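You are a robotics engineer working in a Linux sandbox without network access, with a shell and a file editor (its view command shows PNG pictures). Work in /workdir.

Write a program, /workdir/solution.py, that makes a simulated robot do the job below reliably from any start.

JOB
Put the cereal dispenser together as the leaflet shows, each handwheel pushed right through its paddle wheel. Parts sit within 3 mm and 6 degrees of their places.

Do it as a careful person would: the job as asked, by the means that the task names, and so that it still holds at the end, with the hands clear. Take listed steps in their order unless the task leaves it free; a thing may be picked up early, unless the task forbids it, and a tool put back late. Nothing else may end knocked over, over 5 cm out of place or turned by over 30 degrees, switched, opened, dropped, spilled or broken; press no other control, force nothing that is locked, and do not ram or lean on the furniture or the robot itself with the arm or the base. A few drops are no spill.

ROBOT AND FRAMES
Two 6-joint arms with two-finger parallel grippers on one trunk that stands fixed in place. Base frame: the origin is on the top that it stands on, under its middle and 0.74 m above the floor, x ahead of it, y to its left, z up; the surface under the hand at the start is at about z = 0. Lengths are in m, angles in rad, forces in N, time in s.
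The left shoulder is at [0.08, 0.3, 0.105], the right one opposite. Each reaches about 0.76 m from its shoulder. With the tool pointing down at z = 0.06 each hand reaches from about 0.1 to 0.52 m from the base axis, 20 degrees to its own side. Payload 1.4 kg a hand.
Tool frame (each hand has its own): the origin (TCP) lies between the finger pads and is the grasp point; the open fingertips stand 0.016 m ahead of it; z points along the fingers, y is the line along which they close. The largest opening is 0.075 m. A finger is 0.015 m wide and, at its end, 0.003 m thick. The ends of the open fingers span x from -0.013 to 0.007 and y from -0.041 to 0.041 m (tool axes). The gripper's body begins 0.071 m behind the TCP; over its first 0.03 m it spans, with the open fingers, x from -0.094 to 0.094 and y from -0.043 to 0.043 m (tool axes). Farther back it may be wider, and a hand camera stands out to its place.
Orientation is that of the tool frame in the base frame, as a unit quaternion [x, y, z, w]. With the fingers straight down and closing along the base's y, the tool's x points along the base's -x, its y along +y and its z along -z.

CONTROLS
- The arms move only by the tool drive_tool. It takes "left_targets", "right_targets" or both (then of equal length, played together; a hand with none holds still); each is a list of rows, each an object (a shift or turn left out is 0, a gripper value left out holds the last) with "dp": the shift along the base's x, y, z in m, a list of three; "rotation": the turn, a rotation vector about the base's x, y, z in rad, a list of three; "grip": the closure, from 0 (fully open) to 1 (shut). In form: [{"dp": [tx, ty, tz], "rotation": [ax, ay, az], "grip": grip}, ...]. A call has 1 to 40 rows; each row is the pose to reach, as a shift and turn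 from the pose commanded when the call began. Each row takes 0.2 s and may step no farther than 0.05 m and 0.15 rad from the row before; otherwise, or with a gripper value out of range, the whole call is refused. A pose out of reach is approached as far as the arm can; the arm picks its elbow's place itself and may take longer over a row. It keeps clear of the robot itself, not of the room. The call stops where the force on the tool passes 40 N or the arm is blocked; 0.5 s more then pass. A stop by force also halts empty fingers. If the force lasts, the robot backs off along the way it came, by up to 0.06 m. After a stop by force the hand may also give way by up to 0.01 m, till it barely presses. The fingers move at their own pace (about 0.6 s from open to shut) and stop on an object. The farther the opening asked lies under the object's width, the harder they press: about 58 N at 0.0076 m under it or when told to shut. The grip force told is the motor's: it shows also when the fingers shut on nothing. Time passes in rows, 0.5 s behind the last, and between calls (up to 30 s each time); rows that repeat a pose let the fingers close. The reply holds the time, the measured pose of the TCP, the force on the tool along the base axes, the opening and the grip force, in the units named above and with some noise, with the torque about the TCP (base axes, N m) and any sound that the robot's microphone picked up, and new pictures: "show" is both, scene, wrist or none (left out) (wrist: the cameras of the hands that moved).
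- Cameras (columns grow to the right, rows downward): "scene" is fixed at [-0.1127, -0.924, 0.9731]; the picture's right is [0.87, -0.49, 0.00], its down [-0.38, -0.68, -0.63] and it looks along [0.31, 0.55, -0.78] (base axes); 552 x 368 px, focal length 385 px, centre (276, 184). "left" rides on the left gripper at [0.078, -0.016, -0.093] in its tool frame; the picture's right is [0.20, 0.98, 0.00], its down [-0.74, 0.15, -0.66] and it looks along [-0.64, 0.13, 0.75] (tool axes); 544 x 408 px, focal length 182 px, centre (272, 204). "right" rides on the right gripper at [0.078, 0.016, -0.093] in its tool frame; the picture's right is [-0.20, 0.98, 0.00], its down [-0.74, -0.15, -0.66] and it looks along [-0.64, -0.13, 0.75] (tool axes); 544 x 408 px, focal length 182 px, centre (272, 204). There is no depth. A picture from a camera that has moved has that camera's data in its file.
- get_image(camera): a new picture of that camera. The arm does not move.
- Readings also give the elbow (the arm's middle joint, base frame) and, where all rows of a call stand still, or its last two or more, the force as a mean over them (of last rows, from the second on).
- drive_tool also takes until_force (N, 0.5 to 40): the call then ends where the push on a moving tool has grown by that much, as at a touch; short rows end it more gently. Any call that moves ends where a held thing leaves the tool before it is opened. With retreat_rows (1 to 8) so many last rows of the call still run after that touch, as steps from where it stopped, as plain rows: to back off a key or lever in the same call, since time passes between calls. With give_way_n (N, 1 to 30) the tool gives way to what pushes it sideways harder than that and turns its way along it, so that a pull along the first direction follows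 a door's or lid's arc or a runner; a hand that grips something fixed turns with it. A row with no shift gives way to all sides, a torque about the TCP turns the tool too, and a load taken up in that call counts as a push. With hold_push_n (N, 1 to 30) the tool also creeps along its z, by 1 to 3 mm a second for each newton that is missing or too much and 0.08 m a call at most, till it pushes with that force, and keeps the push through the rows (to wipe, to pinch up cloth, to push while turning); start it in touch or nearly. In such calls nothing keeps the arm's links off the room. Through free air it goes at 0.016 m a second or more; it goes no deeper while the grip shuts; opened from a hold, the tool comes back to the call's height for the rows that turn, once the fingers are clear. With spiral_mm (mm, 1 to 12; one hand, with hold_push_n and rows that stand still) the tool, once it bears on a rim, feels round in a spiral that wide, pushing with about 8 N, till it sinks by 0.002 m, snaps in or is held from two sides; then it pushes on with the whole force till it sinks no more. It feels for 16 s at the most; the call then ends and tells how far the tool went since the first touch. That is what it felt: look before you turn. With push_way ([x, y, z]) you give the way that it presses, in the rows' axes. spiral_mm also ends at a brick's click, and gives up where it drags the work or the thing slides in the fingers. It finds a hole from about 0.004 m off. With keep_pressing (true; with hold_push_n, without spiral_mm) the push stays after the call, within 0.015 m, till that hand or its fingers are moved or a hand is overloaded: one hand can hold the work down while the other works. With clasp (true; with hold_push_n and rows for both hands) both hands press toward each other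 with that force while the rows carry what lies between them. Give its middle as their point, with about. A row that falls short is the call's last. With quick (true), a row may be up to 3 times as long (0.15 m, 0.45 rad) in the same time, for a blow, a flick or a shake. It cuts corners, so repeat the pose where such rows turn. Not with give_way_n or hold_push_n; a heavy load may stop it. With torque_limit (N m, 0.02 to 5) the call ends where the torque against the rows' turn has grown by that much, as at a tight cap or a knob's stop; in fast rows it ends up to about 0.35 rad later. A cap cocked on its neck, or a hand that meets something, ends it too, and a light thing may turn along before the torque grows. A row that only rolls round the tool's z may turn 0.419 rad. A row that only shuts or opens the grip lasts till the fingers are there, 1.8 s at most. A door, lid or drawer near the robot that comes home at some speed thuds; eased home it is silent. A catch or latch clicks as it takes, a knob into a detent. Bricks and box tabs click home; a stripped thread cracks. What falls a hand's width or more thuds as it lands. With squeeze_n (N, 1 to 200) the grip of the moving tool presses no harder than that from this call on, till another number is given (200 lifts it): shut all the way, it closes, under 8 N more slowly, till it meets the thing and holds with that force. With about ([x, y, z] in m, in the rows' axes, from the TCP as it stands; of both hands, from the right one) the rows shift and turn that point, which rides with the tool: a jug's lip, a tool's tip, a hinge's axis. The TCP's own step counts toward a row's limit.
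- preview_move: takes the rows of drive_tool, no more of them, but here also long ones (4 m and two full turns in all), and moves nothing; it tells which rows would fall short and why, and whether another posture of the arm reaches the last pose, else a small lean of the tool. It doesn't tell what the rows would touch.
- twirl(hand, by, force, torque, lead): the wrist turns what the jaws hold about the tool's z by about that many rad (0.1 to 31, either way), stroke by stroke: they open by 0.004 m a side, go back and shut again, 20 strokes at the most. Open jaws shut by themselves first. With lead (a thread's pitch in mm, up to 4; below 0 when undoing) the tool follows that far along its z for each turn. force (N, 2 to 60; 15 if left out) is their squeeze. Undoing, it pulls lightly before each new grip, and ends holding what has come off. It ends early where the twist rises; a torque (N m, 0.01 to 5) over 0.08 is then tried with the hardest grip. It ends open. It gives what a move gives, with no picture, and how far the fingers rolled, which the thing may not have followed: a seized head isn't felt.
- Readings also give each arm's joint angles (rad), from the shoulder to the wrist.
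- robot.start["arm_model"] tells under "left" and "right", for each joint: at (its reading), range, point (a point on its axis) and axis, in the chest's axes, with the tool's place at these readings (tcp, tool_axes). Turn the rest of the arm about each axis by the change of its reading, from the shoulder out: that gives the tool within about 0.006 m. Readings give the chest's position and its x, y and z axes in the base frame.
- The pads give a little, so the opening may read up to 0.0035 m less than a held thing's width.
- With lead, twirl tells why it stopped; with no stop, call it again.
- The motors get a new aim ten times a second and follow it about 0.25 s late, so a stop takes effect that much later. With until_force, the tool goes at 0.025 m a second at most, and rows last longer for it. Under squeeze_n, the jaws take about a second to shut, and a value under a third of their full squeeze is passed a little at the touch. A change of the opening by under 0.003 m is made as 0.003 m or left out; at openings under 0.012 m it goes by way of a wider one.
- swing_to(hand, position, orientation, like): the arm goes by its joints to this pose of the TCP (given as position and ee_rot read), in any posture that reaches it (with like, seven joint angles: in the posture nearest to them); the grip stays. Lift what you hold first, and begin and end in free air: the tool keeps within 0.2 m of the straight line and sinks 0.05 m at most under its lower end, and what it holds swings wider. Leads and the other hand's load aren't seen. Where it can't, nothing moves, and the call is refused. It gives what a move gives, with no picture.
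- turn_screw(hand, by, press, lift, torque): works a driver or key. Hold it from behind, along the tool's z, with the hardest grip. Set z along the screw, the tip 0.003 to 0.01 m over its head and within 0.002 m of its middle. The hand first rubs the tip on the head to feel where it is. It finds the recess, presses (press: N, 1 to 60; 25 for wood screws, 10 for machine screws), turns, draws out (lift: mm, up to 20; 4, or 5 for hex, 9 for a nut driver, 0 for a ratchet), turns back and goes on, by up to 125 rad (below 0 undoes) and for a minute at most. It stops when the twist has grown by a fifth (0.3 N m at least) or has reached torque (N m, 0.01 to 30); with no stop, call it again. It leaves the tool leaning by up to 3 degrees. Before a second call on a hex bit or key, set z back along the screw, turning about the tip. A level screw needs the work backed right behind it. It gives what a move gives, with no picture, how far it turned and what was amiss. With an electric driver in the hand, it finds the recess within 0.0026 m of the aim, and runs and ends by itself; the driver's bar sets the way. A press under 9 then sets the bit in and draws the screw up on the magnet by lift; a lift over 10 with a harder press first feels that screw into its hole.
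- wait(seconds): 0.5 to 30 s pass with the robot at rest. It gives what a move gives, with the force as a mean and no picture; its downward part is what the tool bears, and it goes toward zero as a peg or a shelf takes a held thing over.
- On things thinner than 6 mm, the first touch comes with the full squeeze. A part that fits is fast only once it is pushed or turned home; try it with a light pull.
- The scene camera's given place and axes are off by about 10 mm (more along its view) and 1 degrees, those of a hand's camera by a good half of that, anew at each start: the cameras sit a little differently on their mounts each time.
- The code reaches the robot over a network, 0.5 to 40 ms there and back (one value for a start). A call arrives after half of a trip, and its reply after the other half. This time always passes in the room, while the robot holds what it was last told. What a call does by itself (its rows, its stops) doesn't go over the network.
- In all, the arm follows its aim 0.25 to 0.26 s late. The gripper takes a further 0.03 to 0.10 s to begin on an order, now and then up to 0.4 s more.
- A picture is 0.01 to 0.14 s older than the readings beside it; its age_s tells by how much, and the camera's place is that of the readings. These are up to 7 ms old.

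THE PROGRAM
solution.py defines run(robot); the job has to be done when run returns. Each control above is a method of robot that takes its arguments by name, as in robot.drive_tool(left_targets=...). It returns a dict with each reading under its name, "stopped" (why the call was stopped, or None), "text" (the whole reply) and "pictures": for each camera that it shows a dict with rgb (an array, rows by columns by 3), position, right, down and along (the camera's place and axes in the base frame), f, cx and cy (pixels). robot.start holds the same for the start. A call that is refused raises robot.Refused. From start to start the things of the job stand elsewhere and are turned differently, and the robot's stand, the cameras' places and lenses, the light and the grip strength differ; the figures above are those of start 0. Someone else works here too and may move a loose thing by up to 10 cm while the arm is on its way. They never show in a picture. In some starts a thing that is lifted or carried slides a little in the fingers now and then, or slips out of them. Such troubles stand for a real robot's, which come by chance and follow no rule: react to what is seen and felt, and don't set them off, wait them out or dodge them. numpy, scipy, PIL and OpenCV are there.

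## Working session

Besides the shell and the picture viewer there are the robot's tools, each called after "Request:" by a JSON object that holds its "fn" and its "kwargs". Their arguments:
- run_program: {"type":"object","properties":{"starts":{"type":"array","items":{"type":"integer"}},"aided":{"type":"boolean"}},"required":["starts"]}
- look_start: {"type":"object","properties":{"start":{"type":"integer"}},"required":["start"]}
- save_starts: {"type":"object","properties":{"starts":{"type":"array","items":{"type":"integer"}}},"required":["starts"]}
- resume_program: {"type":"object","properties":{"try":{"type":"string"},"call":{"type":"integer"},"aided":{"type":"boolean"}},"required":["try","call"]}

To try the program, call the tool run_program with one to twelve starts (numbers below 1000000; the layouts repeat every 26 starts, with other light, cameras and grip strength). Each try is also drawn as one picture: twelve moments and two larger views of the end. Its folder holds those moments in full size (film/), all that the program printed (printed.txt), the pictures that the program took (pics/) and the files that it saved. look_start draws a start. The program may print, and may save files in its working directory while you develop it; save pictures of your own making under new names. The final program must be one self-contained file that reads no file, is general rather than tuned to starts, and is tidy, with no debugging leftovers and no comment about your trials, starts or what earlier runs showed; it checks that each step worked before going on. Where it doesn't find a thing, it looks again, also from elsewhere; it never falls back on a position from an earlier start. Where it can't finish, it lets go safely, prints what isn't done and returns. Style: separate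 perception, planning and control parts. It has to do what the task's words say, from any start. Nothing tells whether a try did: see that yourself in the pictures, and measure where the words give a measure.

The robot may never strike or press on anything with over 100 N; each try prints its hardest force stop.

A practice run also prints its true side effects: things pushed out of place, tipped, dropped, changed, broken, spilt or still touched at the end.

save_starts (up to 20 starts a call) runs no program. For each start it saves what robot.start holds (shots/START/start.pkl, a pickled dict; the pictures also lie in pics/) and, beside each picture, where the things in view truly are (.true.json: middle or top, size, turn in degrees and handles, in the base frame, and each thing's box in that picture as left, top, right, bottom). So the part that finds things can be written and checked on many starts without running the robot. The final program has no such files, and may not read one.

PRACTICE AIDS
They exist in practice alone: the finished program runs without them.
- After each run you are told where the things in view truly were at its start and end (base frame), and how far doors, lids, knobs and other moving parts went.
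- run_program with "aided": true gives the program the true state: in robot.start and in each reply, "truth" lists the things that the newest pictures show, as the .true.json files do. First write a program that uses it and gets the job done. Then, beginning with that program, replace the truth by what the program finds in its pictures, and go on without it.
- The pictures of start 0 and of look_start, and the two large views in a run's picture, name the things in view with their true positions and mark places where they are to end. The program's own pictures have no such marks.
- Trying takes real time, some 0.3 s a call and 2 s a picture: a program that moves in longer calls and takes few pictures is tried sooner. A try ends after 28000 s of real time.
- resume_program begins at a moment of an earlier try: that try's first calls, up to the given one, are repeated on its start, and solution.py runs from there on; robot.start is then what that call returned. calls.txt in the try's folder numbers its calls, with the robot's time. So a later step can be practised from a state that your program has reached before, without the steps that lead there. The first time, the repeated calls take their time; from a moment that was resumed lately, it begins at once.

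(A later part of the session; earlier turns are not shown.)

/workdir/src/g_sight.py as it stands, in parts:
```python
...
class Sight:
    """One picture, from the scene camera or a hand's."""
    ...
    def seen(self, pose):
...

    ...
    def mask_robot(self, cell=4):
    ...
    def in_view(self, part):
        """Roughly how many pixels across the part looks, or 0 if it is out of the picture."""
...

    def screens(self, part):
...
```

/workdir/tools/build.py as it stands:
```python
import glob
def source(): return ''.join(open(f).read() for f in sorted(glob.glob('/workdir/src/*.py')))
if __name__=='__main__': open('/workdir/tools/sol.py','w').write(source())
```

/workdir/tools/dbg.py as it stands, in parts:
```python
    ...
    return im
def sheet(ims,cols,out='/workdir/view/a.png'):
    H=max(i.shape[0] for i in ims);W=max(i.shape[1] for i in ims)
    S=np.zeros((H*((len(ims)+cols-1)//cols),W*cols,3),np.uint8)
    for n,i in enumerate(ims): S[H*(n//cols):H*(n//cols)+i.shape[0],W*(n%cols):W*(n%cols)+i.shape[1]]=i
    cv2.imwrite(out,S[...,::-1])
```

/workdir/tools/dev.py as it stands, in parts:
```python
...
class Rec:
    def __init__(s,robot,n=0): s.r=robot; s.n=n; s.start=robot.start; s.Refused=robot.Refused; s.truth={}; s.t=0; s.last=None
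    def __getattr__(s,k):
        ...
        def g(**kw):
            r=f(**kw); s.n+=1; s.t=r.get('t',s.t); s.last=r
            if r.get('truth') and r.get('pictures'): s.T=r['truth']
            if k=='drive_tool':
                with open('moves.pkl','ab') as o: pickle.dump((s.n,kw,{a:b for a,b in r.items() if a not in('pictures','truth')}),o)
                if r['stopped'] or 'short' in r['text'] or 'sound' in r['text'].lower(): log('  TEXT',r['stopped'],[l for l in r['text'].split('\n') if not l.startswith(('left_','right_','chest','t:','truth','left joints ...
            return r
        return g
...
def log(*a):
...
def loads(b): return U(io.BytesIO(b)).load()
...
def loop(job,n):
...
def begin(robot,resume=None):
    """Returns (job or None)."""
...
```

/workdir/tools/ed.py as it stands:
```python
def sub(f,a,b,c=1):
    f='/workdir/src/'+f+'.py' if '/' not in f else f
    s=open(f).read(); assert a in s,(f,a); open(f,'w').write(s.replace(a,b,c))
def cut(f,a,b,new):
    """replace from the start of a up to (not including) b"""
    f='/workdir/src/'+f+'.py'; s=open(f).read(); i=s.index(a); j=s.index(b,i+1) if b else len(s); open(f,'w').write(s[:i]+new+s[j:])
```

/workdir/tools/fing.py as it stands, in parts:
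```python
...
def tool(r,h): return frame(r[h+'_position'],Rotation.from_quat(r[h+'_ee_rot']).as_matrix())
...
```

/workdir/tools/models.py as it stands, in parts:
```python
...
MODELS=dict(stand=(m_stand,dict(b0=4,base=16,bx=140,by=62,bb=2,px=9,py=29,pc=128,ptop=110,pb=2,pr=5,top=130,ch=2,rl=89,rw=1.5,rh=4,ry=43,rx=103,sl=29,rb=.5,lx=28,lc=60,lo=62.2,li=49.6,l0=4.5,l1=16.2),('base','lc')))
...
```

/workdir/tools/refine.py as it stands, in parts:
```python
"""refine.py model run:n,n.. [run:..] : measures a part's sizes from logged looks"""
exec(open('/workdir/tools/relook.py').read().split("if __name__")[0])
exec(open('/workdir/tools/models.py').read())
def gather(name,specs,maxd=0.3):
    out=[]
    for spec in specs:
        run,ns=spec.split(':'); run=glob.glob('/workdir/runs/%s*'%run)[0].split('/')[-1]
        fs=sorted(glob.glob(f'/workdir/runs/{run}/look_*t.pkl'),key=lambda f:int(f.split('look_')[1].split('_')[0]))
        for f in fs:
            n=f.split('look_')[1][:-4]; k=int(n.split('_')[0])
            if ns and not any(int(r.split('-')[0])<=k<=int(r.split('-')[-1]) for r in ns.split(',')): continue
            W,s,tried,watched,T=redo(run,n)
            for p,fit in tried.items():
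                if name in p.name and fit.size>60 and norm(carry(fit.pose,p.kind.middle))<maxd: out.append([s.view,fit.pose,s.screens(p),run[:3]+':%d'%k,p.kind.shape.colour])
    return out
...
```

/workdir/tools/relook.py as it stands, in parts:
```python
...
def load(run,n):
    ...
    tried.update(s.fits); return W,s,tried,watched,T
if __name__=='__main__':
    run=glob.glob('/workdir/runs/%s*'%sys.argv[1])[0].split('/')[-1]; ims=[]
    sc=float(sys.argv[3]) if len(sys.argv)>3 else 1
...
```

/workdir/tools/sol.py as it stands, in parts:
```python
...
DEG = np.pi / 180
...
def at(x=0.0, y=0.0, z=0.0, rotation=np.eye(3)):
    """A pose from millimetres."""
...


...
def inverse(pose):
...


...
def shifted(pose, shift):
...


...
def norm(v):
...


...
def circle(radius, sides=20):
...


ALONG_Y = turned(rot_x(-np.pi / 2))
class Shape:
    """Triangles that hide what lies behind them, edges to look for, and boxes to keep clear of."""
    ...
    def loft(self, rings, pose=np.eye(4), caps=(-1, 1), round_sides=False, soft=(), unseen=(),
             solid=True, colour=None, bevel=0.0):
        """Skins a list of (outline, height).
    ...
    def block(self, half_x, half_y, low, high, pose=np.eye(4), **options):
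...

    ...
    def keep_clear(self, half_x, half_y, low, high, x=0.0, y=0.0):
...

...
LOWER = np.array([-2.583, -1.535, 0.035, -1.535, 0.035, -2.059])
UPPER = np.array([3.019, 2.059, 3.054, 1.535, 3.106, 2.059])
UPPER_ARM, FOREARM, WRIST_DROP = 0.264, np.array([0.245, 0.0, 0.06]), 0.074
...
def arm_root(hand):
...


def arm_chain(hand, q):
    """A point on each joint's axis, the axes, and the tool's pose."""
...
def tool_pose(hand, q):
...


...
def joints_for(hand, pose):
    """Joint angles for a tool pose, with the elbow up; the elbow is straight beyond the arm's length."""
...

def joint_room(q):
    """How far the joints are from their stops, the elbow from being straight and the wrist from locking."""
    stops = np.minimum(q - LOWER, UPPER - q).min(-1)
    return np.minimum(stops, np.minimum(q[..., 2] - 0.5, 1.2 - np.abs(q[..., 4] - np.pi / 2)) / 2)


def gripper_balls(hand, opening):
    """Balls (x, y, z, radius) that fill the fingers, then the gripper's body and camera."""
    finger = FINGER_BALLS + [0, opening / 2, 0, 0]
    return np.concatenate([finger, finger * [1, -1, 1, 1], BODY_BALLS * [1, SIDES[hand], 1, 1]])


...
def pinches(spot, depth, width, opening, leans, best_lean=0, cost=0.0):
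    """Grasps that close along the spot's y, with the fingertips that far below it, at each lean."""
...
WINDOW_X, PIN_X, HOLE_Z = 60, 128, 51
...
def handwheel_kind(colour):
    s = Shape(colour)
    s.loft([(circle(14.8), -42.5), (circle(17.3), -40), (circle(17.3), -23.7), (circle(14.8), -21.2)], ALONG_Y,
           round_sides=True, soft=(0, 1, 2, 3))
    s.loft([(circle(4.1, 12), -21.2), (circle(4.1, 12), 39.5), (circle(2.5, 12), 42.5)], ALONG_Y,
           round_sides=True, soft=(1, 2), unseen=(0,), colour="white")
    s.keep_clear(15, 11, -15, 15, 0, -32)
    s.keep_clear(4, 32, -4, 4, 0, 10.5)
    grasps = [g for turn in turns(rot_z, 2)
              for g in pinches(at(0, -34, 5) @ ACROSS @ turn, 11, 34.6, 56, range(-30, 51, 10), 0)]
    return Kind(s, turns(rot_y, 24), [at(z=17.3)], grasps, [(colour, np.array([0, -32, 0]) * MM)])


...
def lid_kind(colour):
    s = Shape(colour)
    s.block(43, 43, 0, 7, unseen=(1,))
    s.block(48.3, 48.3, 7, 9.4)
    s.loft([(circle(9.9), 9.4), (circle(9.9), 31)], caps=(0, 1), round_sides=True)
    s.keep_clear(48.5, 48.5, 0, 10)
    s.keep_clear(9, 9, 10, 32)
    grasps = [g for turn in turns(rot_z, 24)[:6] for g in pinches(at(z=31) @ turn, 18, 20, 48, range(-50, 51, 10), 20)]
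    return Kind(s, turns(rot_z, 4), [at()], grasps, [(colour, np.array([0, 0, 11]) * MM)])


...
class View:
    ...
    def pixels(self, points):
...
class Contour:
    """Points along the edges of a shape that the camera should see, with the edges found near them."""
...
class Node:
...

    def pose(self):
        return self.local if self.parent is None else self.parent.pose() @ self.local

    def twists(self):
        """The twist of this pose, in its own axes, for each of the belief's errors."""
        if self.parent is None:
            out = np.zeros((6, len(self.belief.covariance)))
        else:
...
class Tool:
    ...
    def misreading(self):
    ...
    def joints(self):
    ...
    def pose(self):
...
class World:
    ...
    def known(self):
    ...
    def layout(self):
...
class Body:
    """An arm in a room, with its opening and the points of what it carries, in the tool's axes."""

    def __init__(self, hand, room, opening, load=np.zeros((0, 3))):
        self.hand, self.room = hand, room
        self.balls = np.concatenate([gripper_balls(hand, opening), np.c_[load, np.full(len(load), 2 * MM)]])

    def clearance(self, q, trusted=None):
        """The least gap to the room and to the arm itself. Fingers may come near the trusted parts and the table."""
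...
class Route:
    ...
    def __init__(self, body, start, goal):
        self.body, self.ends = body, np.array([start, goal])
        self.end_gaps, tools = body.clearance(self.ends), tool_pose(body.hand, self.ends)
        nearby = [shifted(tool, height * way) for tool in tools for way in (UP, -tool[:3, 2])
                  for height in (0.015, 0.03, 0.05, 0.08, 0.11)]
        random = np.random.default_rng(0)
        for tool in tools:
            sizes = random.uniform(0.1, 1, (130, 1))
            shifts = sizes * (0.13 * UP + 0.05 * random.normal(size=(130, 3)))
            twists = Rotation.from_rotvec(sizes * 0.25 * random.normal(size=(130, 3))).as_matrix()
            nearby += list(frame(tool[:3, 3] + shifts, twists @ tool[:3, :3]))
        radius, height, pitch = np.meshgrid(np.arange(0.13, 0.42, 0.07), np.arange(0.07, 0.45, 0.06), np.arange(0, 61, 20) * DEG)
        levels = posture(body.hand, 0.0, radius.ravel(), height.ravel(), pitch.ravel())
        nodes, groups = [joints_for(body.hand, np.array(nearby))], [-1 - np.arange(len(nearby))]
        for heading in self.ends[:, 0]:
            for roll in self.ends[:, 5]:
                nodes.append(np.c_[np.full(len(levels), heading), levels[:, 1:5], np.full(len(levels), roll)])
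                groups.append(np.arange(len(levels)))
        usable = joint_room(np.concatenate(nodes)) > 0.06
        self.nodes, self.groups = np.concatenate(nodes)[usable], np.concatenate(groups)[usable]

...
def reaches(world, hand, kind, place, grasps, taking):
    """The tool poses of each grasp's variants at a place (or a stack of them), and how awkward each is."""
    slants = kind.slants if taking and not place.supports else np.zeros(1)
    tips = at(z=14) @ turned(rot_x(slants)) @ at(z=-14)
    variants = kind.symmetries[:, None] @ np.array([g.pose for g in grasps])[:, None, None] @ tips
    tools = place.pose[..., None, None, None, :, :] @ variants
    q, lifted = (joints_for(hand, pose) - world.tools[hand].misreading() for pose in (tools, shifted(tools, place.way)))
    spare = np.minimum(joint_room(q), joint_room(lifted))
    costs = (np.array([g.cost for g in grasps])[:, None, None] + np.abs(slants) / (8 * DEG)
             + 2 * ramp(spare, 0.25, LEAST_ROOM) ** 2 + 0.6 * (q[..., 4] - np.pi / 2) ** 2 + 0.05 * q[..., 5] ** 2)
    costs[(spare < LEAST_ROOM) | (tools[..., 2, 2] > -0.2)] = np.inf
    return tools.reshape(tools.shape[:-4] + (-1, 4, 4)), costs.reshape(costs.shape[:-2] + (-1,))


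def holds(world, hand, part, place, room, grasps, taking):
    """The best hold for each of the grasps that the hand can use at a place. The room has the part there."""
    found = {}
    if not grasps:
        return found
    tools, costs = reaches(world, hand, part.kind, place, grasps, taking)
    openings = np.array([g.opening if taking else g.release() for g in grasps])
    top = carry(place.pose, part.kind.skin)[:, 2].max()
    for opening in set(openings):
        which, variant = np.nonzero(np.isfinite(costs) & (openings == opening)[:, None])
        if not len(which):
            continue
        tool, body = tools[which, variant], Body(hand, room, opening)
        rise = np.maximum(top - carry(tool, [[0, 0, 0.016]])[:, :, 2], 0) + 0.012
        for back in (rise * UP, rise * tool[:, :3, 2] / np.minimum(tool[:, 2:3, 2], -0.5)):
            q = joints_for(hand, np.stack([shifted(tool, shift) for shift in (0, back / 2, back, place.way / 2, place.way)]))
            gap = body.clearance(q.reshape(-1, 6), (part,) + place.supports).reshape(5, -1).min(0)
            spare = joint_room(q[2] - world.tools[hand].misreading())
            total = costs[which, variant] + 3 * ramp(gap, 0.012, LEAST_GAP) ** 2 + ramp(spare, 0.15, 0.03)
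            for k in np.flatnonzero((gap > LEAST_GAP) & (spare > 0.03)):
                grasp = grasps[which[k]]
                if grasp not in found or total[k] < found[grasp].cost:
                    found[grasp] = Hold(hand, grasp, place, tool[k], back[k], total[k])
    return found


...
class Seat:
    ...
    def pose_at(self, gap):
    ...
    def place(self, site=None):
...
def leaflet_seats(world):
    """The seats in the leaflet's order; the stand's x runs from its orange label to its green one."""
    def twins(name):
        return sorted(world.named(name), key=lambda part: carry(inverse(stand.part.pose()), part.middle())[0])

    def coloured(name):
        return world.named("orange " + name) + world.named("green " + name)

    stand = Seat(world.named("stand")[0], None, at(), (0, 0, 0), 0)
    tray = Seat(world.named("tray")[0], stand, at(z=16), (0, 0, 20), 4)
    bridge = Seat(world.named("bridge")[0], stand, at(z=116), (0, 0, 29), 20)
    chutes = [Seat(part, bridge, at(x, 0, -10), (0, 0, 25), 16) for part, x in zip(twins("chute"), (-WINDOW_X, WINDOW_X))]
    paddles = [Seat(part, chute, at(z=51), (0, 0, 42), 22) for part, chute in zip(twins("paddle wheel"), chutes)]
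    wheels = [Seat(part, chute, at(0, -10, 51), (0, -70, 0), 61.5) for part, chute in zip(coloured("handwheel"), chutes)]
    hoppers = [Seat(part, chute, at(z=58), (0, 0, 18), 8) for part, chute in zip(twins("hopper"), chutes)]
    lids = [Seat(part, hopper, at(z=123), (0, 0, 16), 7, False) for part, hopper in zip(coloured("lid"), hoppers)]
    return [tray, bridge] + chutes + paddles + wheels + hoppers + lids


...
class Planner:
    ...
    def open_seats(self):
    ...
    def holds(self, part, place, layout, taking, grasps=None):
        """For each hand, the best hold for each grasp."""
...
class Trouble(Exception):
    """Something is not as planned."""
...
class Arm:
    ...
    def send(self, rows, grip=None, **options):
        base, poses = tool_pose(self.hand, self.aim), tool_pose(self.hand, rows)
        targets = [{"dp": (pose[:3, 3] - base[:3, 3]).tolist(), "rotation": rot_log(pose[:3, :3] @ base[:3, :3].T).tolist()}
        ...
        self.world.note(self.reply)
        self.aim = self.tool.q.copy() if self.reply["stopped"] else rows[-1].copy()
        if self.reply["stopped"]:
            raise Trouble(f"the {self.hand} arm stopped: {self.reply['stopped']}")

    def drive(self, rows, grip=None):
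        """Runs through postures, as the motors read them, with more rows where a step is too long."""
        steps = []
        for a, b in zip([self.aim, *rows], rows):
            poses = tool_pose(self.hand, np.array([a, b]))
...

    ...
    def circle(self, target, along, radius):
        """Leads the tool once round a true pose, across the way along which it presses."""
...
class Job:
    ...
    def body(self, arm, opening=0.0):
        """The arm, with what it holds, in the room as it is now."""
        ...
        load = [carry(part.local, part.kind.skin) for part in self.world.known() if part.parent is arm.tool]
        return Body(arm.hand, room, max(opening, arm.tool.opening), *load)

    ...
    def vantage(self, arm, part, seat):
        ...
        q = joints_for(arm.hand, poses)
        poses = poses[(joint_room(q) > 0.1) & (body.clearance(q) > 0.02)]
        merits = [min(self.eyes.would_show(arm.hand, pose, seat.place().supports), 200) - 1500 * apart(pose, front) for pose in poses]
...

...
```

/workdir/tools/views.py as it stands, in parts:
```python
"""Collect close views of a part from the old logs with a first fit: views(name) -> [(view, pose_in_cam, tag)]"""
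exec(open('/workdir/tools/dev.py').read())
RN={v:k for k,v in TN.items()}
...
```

View /workdir/view/b.png

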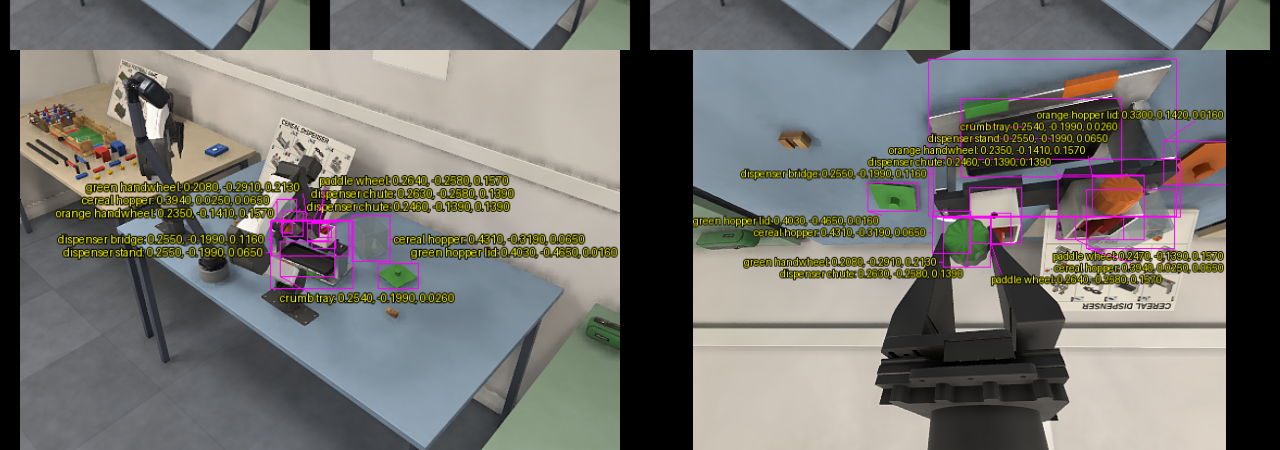

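```bash
cd /workdir; export OMP_NUM_THREADS=1 OPENBLAS_NUM_THREADS=1; cat > tools/zoom.py <<'EOF'
"""zoom.py name count run:ranges.. : raw crops of the largest views of a part"""
exec(open('/workdir/tools/relook.py').read().split("if __name__")[0])
name,count=sys.argv[1],int(sys.argv[2]); out=[]
for spec in sys.argv[3:]:
    run,ns=(spec+':').split(':')[:2]; run=glob.glob('/workdir/runs/%s*'%run)[0].split('/')[-1]
    for f in glob.glob(f'/workdir/runs/{run}/look_*t.pkl'):
        n=f.split('look_')[1][:-4]; k=int(n.split('_')[0])
        if ns and not any(int(r.split('-')[0])<=k<=int(r.split('-')[-1]) for r in ns.split(',')): continue
        W,cam,pic,watched,T=load(run,n); s=Sight(W,cam,pic); s.mask_robot()
        for p in W.known():
            if name in p.name and s.in_view(p)>40:
                c=Contour(s.view,p.kind.shape,s.seen(p.pose()),s.screens(p))
                if len(c.pixels)>10:
                    lo=np.maximum(c.pixels.min(0)-10,0).astype(int); hi=np.minimum(c.pixels.max(0)+10,s.view.size).astype(int)
                    out.append((c.length.sum(),k,s.view.rgb[lo[1]:hi[1],lo[0]:hi[0]][::-1,::-1].copy()))
out.sort(key=lambda e:-e[0]); ims=[]; S=int(os.environ.get('SZ',330))
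for _,k,im in out[:count]:
    sc=S/max(im.shape[:2]); im=cv2.resize((255*(im/255)**.75).astype(np.uint8),None,fx=sc,fy=sc,interpolation=cv2.INTER_CUBIC); cv2.putText(im,str(k),(3,14),0,.5,(0,255,255),1); ims.append(im)
sheet(ims,4,os.environ.get('OUT','/workdir/view/a.png'))
EOF
python3 tools/zoom.py handwheel 12 019:112-246 017; OUT=view/b.png python3 tools/zoom.py lid 8 019:112-246 017 016
```

```text
(no output)
```

View /workdir/view/a.png

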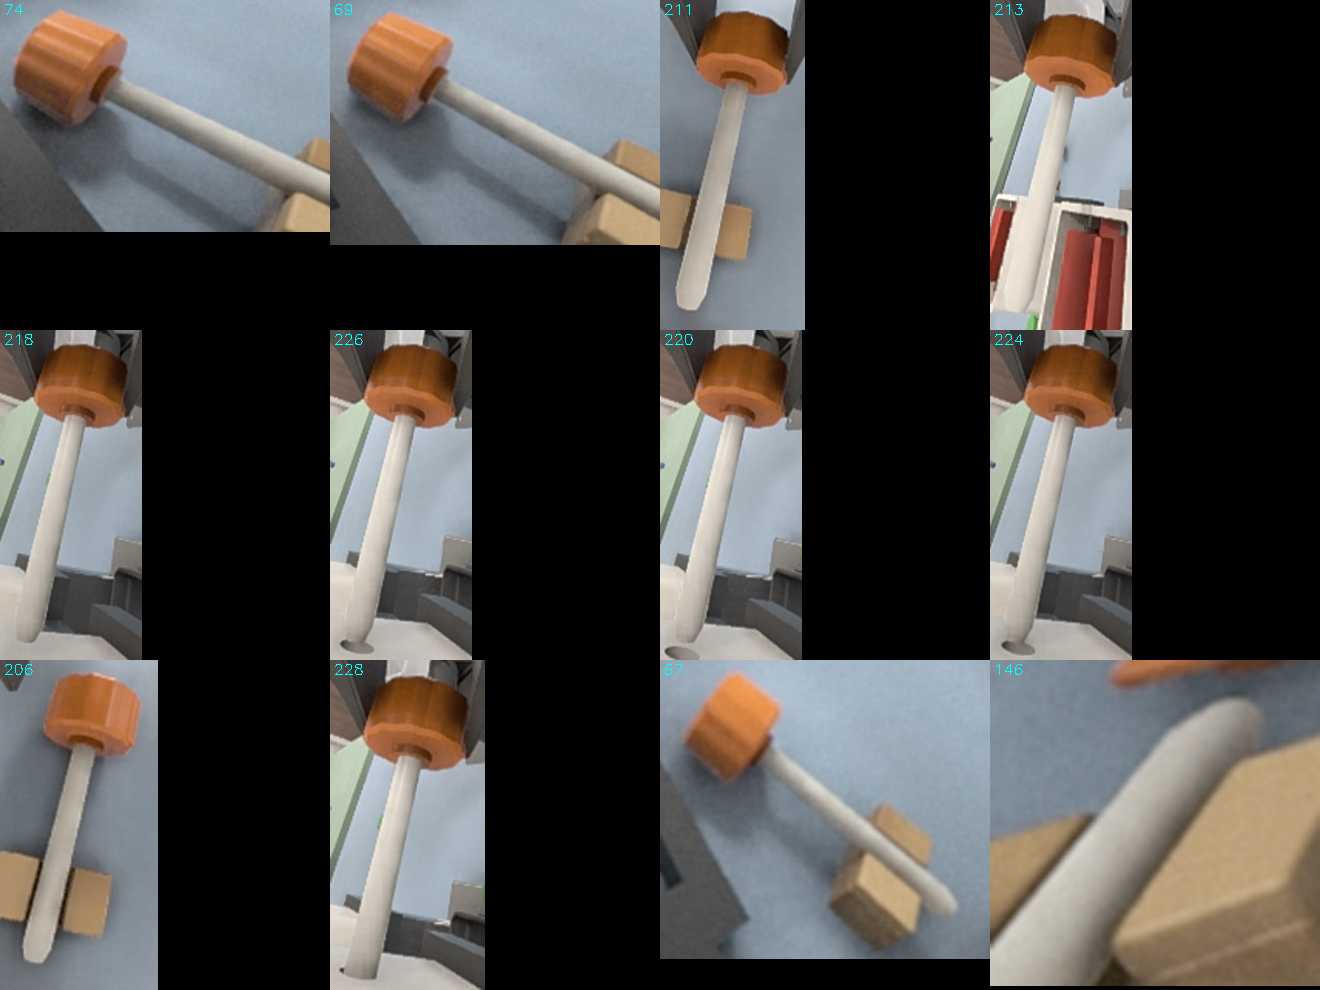

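View /workdir/view/b.png

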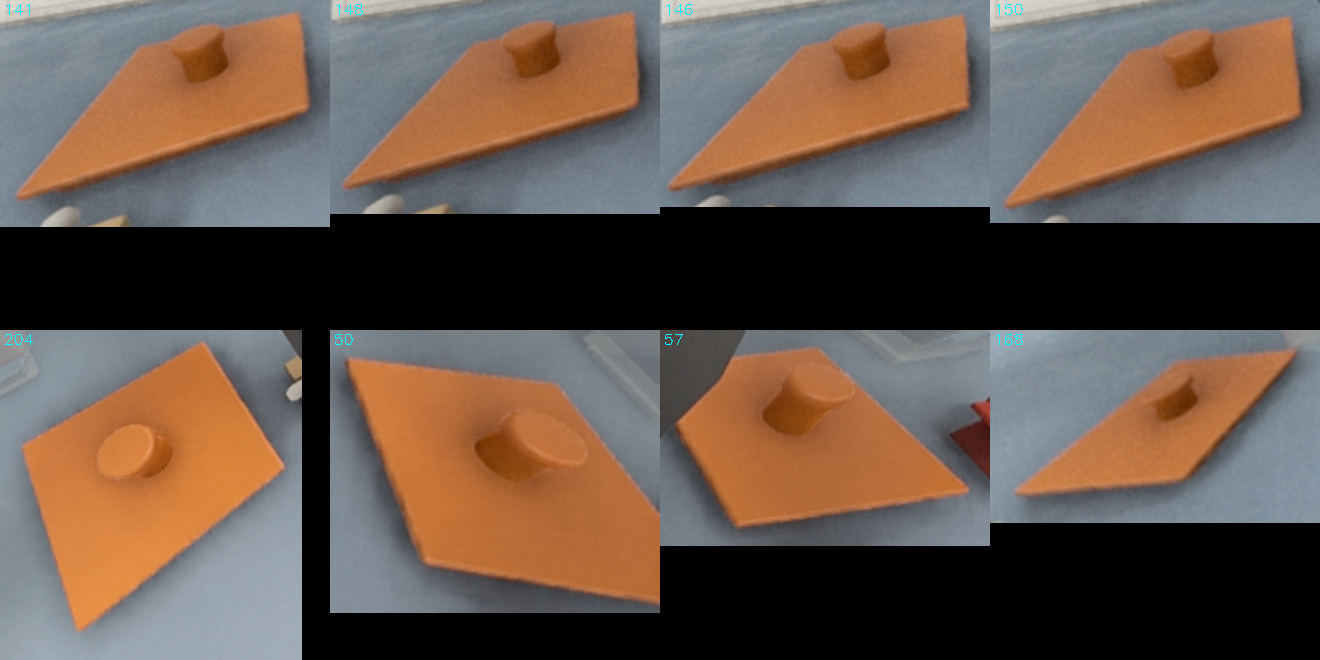

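```bash
cd /workdir; export OMP_NUM_THREADS=1 OPENBLAS_NUM_THREADS=1; cat >> tools/models.py <<'EOF'
def m_wheel(d,c):
    s=Shape(c)
    s.loft([(circle(d['r']),d['a']),(circle(d['r']),d['b'])],ALONG_Y,round_sides=True,bevel=(d['ba'],d['bb']))
    s.loft([(circle(d['cr'],12),d['b']),(circle(d['cr'],12),d['c'])],ALONG_Y,caps=(0,1),round_sides=True,unseen=(0,))
    s.loft([(circle(d['sr'],12),d['c']),(circle(d['sr'],12),d['t']),(circle(d['tr'],12),d['e'])],ALONG_Y,caps=(0,1),round_sides=True,soft=(1,2),colour='white')
    return s
MODELS['handwheel']=(m_wheel,dict(r=17.3,a=-42.5,b=-22.5,ba=1,bb=1,cr=7,c=-19.5,sr=4.1,t=37,tr=2.5,e=42.5),('e',))
def m_lid(d,c):
    s=Shape(c)
    s.block(d['p'],d['p'],d['z0'],d['z1'],unseen=(1,))
    s.block(d['w'],d['w'],d['z1'],d['z2'],bevel=d['b'])
    s.loft([(circle(d['r0']),d['z2']),(circle(d['r1']),d['k1']),(circle(d['r2']),d['k2']),(circle(d['r2']),d['top'])],caps=(0,1),round_sides=True,soft=(1,2),bevel=(0,0,0,d['kb']))
    return s
MODELS['lid']=(m_lid,dict(p=43,z0=0,z1=6.5,w=48.3,z2=9.4,b=0.7,r0=8.5,r1=8.5,k1=22,r2=10.5,k2=28,top=31,kb=1),('top',))
EOF
MAXD=.2 SZ=420 COLS=4 python3 tools/refine.py handwheel 019:112-246 017 016; cp view/a.png view/b.png; MAXD=.25 SZ=420 COLS=4 python3 tools/refine.py lid 019:112-246 017 016; python3 -c "
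import cv2,numpy as np
a,b=cv2.imread('view/a.png'),cv2.imread('view/b.png'); W=max(a.shape[1],b.shape[1]); cv2.imwrite('view/a.png',np.concatenate([np.pad(x,((0,0),(0,W-x.shape[1]),(0,0))) for x in (b,a)]))"; grep -h -A12 '"name": "green handwheel"\|"name": "green hopper lid"' shots/1/pics/*scene.true.json | tr -d ' \n' | cut -c1-600
```

```text
{"time_s":0.0,"things":[{"name":"dispenserstand","centre":[0.255,-0.199,0.065],"size":[0.28,0.124,0.13],"yaw":-81.0,"tilt":0,"foot_top_z":[0.0,0.13],"box":[227,158,306,217]},{"name":"crumbtray","centre":[0.265,-0.661,0.01],"size":[0.2,0.08,0.02],"yaw":-3.0,"tilt":0,"foot_top_z":[0.0,0.02],"box":[343,231,399,276]},{"name":"dispenserbridge","centre":[0.281,0.29,0.006],"size":[0.28,0.072,0.012],"yaw":-19.0,"tilt":0,"foot_top_z":[0.0,0.012],"box":[160,135,220,157]},{"name":"dispenserchute","centre":[0.133,0.01,0.033],"size":[0.058,0.058,0.066],"yaw":-100.0,"tilt":0,"foot_top_z":[0.0,0.066],"box":[Traceback (most recent call last):
  File "/workdir/tools/refine.py", line 43, in <module>
    views=gather(sys.argv[1],sys.argv[2:],float(os.environ.get('MAXD',.3))); fits=refine(sys.argv[1],views)
  File "/workdir/tools/refine.py", line 7, in gather
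    run,ns=spec.split(':'); run=glob.glob('/workdir/runs/%s*'%run)[0].split('/')[-1]
    ^^^^^^
ValueError: not enough values to unpack (expected 2, got 1)
Traceback (most recent call last):
  File "/workdir/tools/refine.py", line 43, in <module>
    views=gather(sys.argv[1],sys.argv[2:],float(os.environ.get('MAXD',.3))); fits=refine(sys.argv[1],views)
  File "/workdir/tools/refine.py", line 7, in gather
    run,ns=spec.split(':'); run=glob.glob('/workdir/runs/%s*'%run)[0].split('/')[-1]
    ^^^^^^
ValueError: not enough values to unpack (expected 2, got 1)
```

View /workdir/view/a.png

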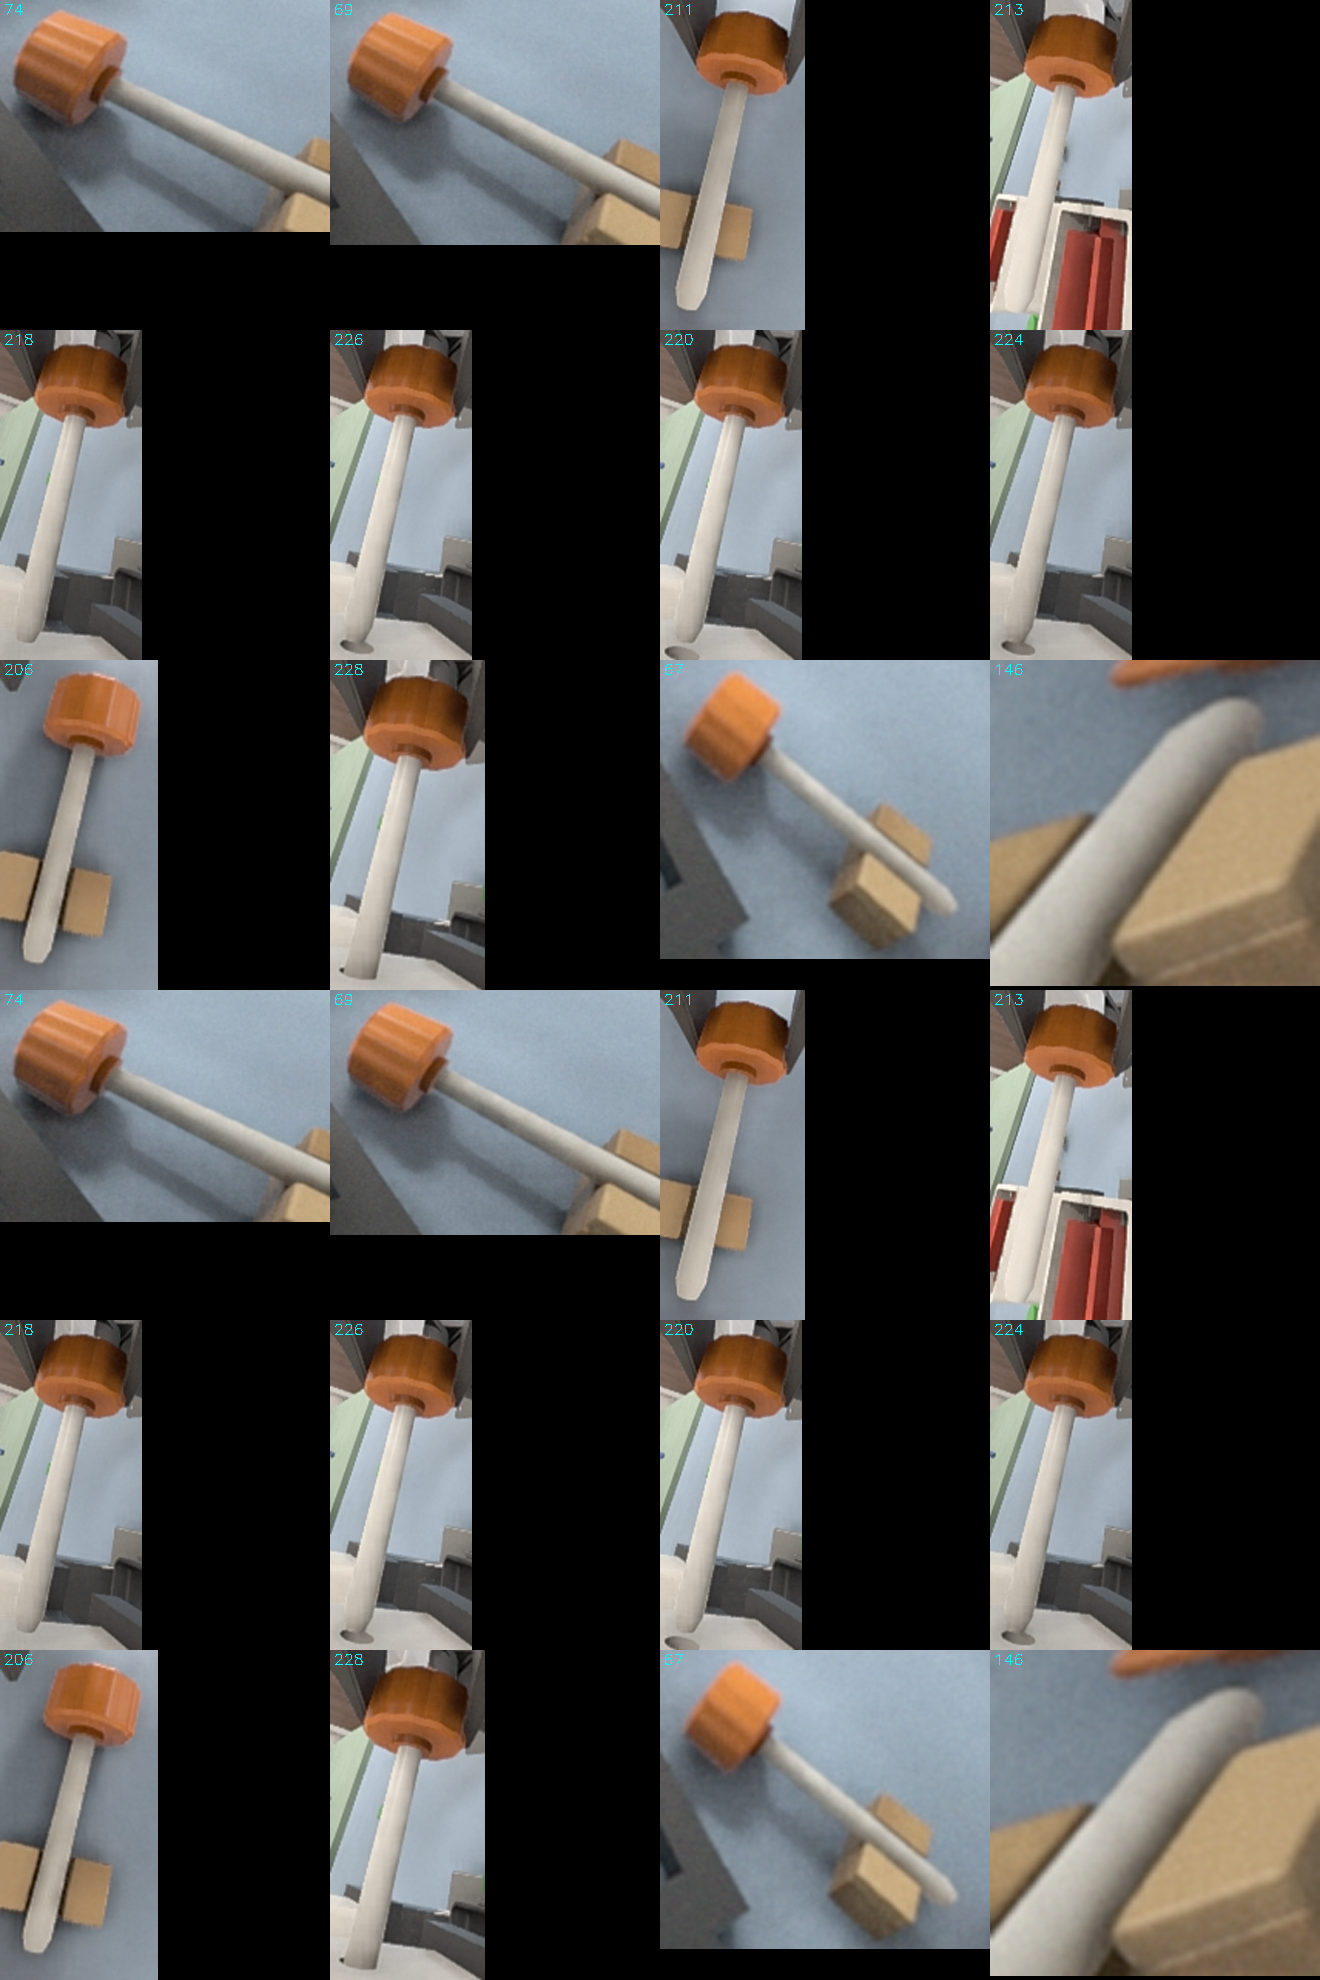

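```bash
cd /workdir; export OMP_NUM_THREADS=1 OPENBLAS_NUM_THREADS=1; sed -i "s/run,ns=spec.split(':');/run,ns=(spec+':').split(':')[:2];/" tools/refine.py
python3 -c "
import json
for t in json.load(open('shots/1/pics/'+[f for f in __import__('os').listdir('shots/1/pics') if 'scene.true' in f][0]))['things']: print(t['name'],t['size'],end='; ')"; echo
MAXD=.2 SZ=330 COLS=4 python3 tools/refine.py handwheel 019:112-246 017 016 | cut -c1-420; cp view/a.png view/b.png; MAXD=.25 SZ=330 COLS=4 python3 tools/refine.py lid 019:112-246 017 016 | cut -c1-420; python3 -c "
import cv2,numpy as np
a,b=cv2.imread('view/a.png'),cv2.imread('view/b.png'); W=max(a.shape[1],b.shape[1]); cv2.imwrite('view/a.png',np.concatenate([np.pad(x,((0,0),(0,W-x.shape[1]),(0,0))) for x in (b,a)]))"
```

```text
dispenser stand [0.28, 0.124, 0.13]; crumb tray [0.2, 0.08, 0.02]; dispenser bridge [0.28, 0.072, 0.012]; dispenser chute [0.058, 0.058, 0.066]; paddle wheel [0.042, 0.038, 0.051]; orange handwheel [0.034, 0.034, 0.085]; cereal hopper [0.095, 0.095, 0.13]; orange hopper lid [0.097, 0.097, 0.032]; dispenser chute [0.058, 0.058, 0.066]; paddle wheel [0.042, 0.038, 0.051]; green handwheel [0.034, 0.034, 0.085]; cereal hopper [0.095, 0.095, 0.13]; green hopper lid [0.097, 0.097, 0.032]; dispenser leaflet [0.42, 0.193, 0.265]; 
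r=16.98(0.11) a=-42.07(0.49) b=-21.23(0.38) ba=2.41(0.77) bb=3.06(0.54) cr=6.97(0.14) c=-18.82(0.33) sr=4.07(0.02) t=39.12(0.34) tr=2.69(0.18)
[('019:148', 0.44), ('019:150', 0.46), ('019:204', 0.64), ('019:206', 0.65), ('019:211', 0.58), ('019:213', 0.45), ('019:218', 0.53), ('019:220', 0.54), ('019:224', 0.54), ('019:226', 0.54), ('019:228', 0.55), ('017:69', 0.47), ('017:74', 0.44), ('017:141', 0.48), ('017:146', 0.42), ('016:19', 0.62), ('016:21', 0.66), ('016:26', 0.68), ('016:52', 0.39), ('016:57', 0.36), ('016:69', 0.47), ('016:74', 0.43)]
p=41.99(0.29) z0=0.49(0.36) z1=9.59(0.31) w=48.61(0.27) z2=9.88(0.30) b=0.42(0.42) r0=9.03(0.17) r1=9.49(0.27) k1=22.25(1.09) r2=11.74(0.22) k2=28.90(0.88) kb=0.15(0.82)
[('019:148', 0.44), ('019:150', 0.44), ('019:204', 0.7), ('019:206', 0.74), ('017:92', 0.74), ('017:141', 0.45), ('017:146', 0.43), ('016:0', 0.71), ('016:52', 0.58), ('016:57', 0.56)]
```

View /workdir/view/a.png

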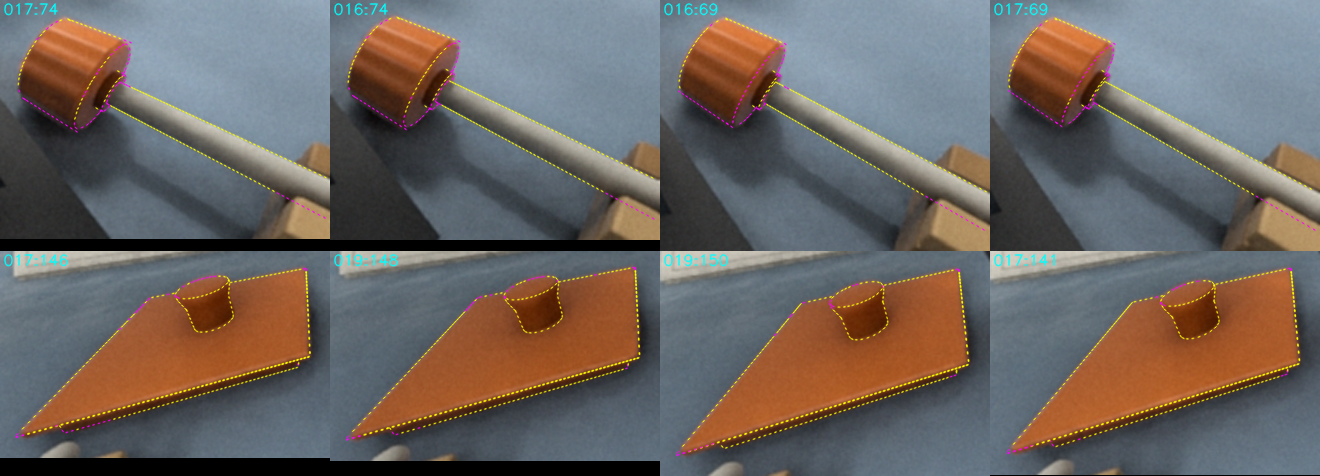

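```bash
cd /workdir; export OMP_NUM_THREADS=1 OPENBLAS_NUM_THREADS=1; cat > /tmp/e.py <<'EOF'
exec(open('/workdir/tools/ed.py').read())
cut('d_parts',"    s.loft([(circle(14.8), -42.5)","    s.keep_clear(15, 11",'''    s.loft([(circle(17), -42.3), (circle(17), -21.4)], ALONG_Y, round_sides=True, bevel=2.6)
    s.loft([(circle(7, 12), -21.4), (circle(7, 12), -18.7)], ALONG_Y, caps=(0, 1), round_sides=True, unseen=(0,))
    s.loft([(circle(4.07, 12), -18.7), (circle(4.07, 12), 39), (circle(2.7, 12), 42.5)], ALONG_Y, caps=(0, 1),
           round_sides=True, soft=(1, 2), colour="white")
''')
sub('d_parts','11, 34.6, 56,','11, 34.4, 56,')
sub('d_parts','[at(z=17.3)]','[at(z=17)]')
cut('d_parts',"    s.block(43, 43, 0, 7, unseen","    s.keep_clear(48.5",'''    s.block(43, 43, 0, 7.5, unseen=(1,))
    s.block(48.5, 48.5, 7.5, 10.3, bevel=1)
    s.loft([(circle(9), 10.3), (circle(9.4), 23), (circle(11.7), 29.6), (circle(11.7), 31.7)], caps=(0, 1), round_sides=True, soft=(1, 2))
''')
sub('d_parts','pinches(at(z=31) @ turn, 18, 20, 48','pinches(at(z=31.7) @ turn, 17, 21.5, 48')
cut('c_arm','def joint_room','def gripper_balls','''def joint_room(q):
    """How far the joints are from their stops, the elbow from being straight and the wrist from locking."""
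    stops = np.minimum(q - LOWER, UPPER - q).min(-1)
    forearm = q[..., 1] + q[..., 2]
    knuckle = (0.02 + UPPER_ARM * np.sin(q[..., 1]) + FOREARM[0] * np.sin(forearm) - FOREARM[2] * np.cos(forearm)
               + WRIST_DROP * np.sin(forearm + q[..., 3]))
    return np.min([stops, (q[..., 2] - 0.5) / 2, (1.2 - np.abs(q[..., 4] - np.pi / 2)) / 2, 3.5 * (knuckle - 0.04)], 0)


''')
sub('f_world','''    def pose(self):
        return tool_pose(self.hand, self.joints())
''','''    def pose(self):
        return tool_pose(self.hand, self.joints())

    def spare(self, q):
        """The joints' room in a true posture; their stops go by the readings."""
        return joint_room(q - self.misreading())
''')
sub('j_room','''    def __init__(self, hand, room, opening, load=np.zeros((0, 3))):
        self.hand, self.room = hand, room
        self.balls = np.concatenate([gripper_balls(hand, opening)''','''    def __init__(self, tool, room, opening, load=np.zeros((0, 3))):
        self.hand, self.spare, self.room = tool.hand, tool.spare, room
        self.balls = np.concatenate([gripper_balls(tool.hand, opening)''')
sub('j_room','usable = joint_room(np.concatenate(nodes)) > 0.06','usable = body.spare(np.concatenate(nodes)) > 0.07')
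sub('k_plan','Body(hand, room, opening)','Body(world.tools[hand], room, opening)')
sub('k_plan','spare = joint_room(q[2] - world.tools[hand].misreading())','spare = body.spare(q[2])')
sub('k_plan','''    q, lifted = (joints_for(hand, pose) - world.tools[hand].misreading() for pose in (tools, shifted(tools, place.way)))
    spare = np.minimum(joint_room(q), joint_room(lifted))''','''    q, lifted = (joints_for(hand, pose) for pose in (tools, shifted(tools, place.way)))
    spare = np.minimum(world.tools[hand].spare(q), world.tools[hand].spare(lifted))''')
sub('k_plan','at(0, -10, 51), (0, -70, 0), 61.5','at(0, -10.3, HOLE_Z), (0, -70, 0), 61')
sub('p_job','Body(arm.hand, room','Body(arm.tool, room')
sub('p_job','(joint_room(q) > 0.1)','(body.spare(q) > 0.1)')
sub('m_control','''        self.aim = self.tool.q.copy() if self.reply["stopped"] else rows[-1].copy()
        if self.reply["stopped"]:
            raise Trouble(f"the {self.hand} arm stopped: {self.reply['stopped']}")''','''        hitch = self.reply["stopped"] or ("short by" in self.reply["text"] and "out of reach")
        self.aim = self.tool.q.copy() if hitch else rows[-1].copy()
        if hitch:
            raise Trouble(f"the {self.hand} arm stopped: {hitch}")''')
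sub('m_control','''        steps = []
        for a, b in zip([self.aim, *rows], rows):''','''        steps, rows = [], np.clip(rows, LOWER + 1.2 * DEG, UPPER - 1.2 * DEG)
        for a, b in zip([self.aim, *rows], rows):''')
sub('/workdir/tools/plansim.py','Body(h,','Body(W.tools[h],',9)
sub('/workdir/tools/dev.py',"log('  TEXT',r['stopped'],[l for l in r['text'].split('\\n') if not l.startswith(('left_','right_','chest','t:','truth','left joints','right joints'))][:3])","log('  TEXT',r['stopped'],' | '.join([l for l in r['text'].split('\\n') if not l.startswith(('left_','right_','chest','t:','truth','left joints','right joints'))][:3]))")
EOF
python3 /tmp/e.py; python3 tools/build.py; python3 - <<'EOF'
exec(open('/workdir/tools/dbg.py').read())
q=np.array([30,-52,126,81,100,14])*DEG; print(joint_room(q), norm((arm_chain('right',q)[0][4]-arm_root('right'))[:2]))
EOF
sed -i 's/| cut -c1-${W:-150};/| cut -c1-${W:-150} | head -${N:-70};/' tools/lg
cat > solution.py <<'EOF'
exec(open('/workdir/tools/dev.py').read())
def run(robot):
    job=begin(robot,('019_start1',234)); loop(job,7)
EOF
```

```text
0.07773425300376859 0.06220978657250531
```

Request:
{"fn": "resume_program", "kwargs": {"try": "019_start1", "call": 234, "aided": true}}

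```text
start 1: the program ran to its end; ended at 493 s after 12 calls; force stops 0; side effects: cd knob1 is still touched; picture: runs/020_start1/film.png
truly, at the start (base frame, m): dispenser stand middle [0.255, -0.199, 0.065], turned -81.0 degrees; crumb tray middle [0.265, -0.661, 0.01], turned -3.0 degrees; dispenser bridge middle [0.281, 0.29, 0.006], turned -19.0 degrees; dispenser chute middle [0.133, 0.01, 0.033], turned -100.0 degrees; paddle wheel middle [0.296, 0.053, 0.019], turned -99.0 degrees; orange handwheel middle [0.217, 0.162, 0.017], turned -90.0 degrees; cereal hopper middle [0.394, 0.025, 0.065], turned -87.0 degrees; orange hopper lid middle [0.33, 0.142, 0.016], turned -90.0 degrees; dispenser chute middle [0.166, -0.41, 0.033], turned -77.0 degrees; paddle wheel middle [0.135, -0.484, 0.019], turned -95.0 degrees; green handwheel middle [0.217, -0.562, 0.017], turned -90.0 degrees; cereal hopper middle [0.431, -0.319, 0.065], turned -114.0 degrees; green hopper lid middle [0.403, -0.465, 0.016], turned -101.0 degrees; dispenser leaflet middle [0.584, 0.126, 0.133], turned -93.0 degrees
truly, at the end (base frame, m): dispenser stand middle [0.255, -0.199, 0.065], turned -81.0 degrees; crumb tray middle [0.254, -0.199, 0.026], turned 99.0 degrees; dispenser bridge middle [0.255, -0.199, 0.116], turned -81.0 degrees; dispenser chute middle [0.246, -0.139, 0.139], turned -81.0 degrees; paddle wheel middle [0.247, -0.139, 0.157], turned -80.0 degrees; orange handwheel middle [0.235, -0.141, 0.157], turned -86.0 degrees; cereal hopper middle [0.394, 0.025, 0.065], turned -87.0 degrees; orange hopper lid middle [0.33, 0.142, 0.016], turned -90.0 degrees; dispenser chute middle [0.263, -0.258, 0.139], turned -81.0 degrees; paddle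 wheel middle [0.264, -0.258, 0.157], turned -81.0 degrees; green handwheel middle [0.218, -0.21, 0.179], turned -80.0 degrees; cereal hopper middle [0.431, -0.319, 0.065], turned -114.0 degrees; green hopper lid middle [0.403, -0.465, 0.016], turned -101.0 degrees
```

```bash
cd /workdir; X='CHECKPOINT|plan 0|look|glide' W=130 tools/lg
```

```text
/workdir/runs/020_start1
234 0 MOVE green handwheel right 3.1 seat [-69. 3. 124. 41. 61. -69.] [ 14. -38. 120. 66. 91. 1.]
242 484 grip (0.0, 200) 0.0336 50.3
246 493 TROUBLE the right arm finds no clear way T [ 5.1 -38.3 179. ] yaw 1 tilt 89 z [0.16, 0.197] stand [0.255, -0.199] -81
```

```bash
cd /workdir; export OMP_NUM_THREADS=1 OPENBLAS_NUM_THREADS=1; cat > tools/cp.py <<'EOF'
exec(open('/workdir/tools/dev.py').read())
def cp(run,n):
    job=loads(open(glob.glob(f'/workdir/runs/{run}*/cp_{n}.pkl')[0],'rb').read()); return job,job.world,job.planner
EOF
cat > /tmp/m.py <<'EOF'
exec(open('/workdir/tools/cp.py').read())
job,W,P=cp('020',246); arm=job.arms['right']; seat=P.open_seats()[0]; part=seat.part; body=job.body(arm)
print(part.local, arm.tool.joints()/DEG)
for gap in (0.07,0.05,0.03,0):
    q=joints_for('right',seat.pose_at(gap)@inverse(part.local)); print(gap,(q/DEG).round(0),body.spare(q),body.clearance(q[None]))
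job,W,P=cp('020',234); seat=P.open_seats()[0]; lay=W.layout()
for h,hs in P.holds(seat.part,seat.place(),lay,False).items():
    for g,x in sorted(hs.items(),key=lambda e:e[1].cost)[:4]: print(h,round(x.cost,1),(joints_for(h,x.tool)/DEG).round(0),(joints_for(h,shifted(x.tool,x.place.way))/DEG).round(0))
EOF
python3 /tmp/m.py
```

```text
[[-0.   -0.87 -0.5  -0.03]
 [-1.    0.    0.   -0.  ]
 [-0.    0.5  -0.87  0.03]
 [ 0.    0.    0.    1.  ]] [ 38.57 -37.71 116.18  73.94 101.68  24.12]
0.07 [ 14. -50. 123.  79.  90.   2.] 0.08742074758576357 [0.01]
0.05 [ 13. -46. 122.  76.  90.   1.] 0.15144859110011644 [-0.]
0.03 [ 13. -42. 122.  72.  90.   1.] 0.21138873574446193 [-0.]
0 [ 13. -36. 120.  68.  90.   1.] 0.2925767646200217 [-0.]
right 2.3 [ 14. -37. 121.  66.  91.   2.] [ 16. -52. 124.  78.  92.   4.]
left 1.2 [ 72.  30.  72.  34.  75. -94.] [ 81.  29.  73.  32.  82. -88.]
left 1.8 [ 68.  32.  69.  37.  63. -98.] [ 77.  29.  73.  33.  69. -91.]
```

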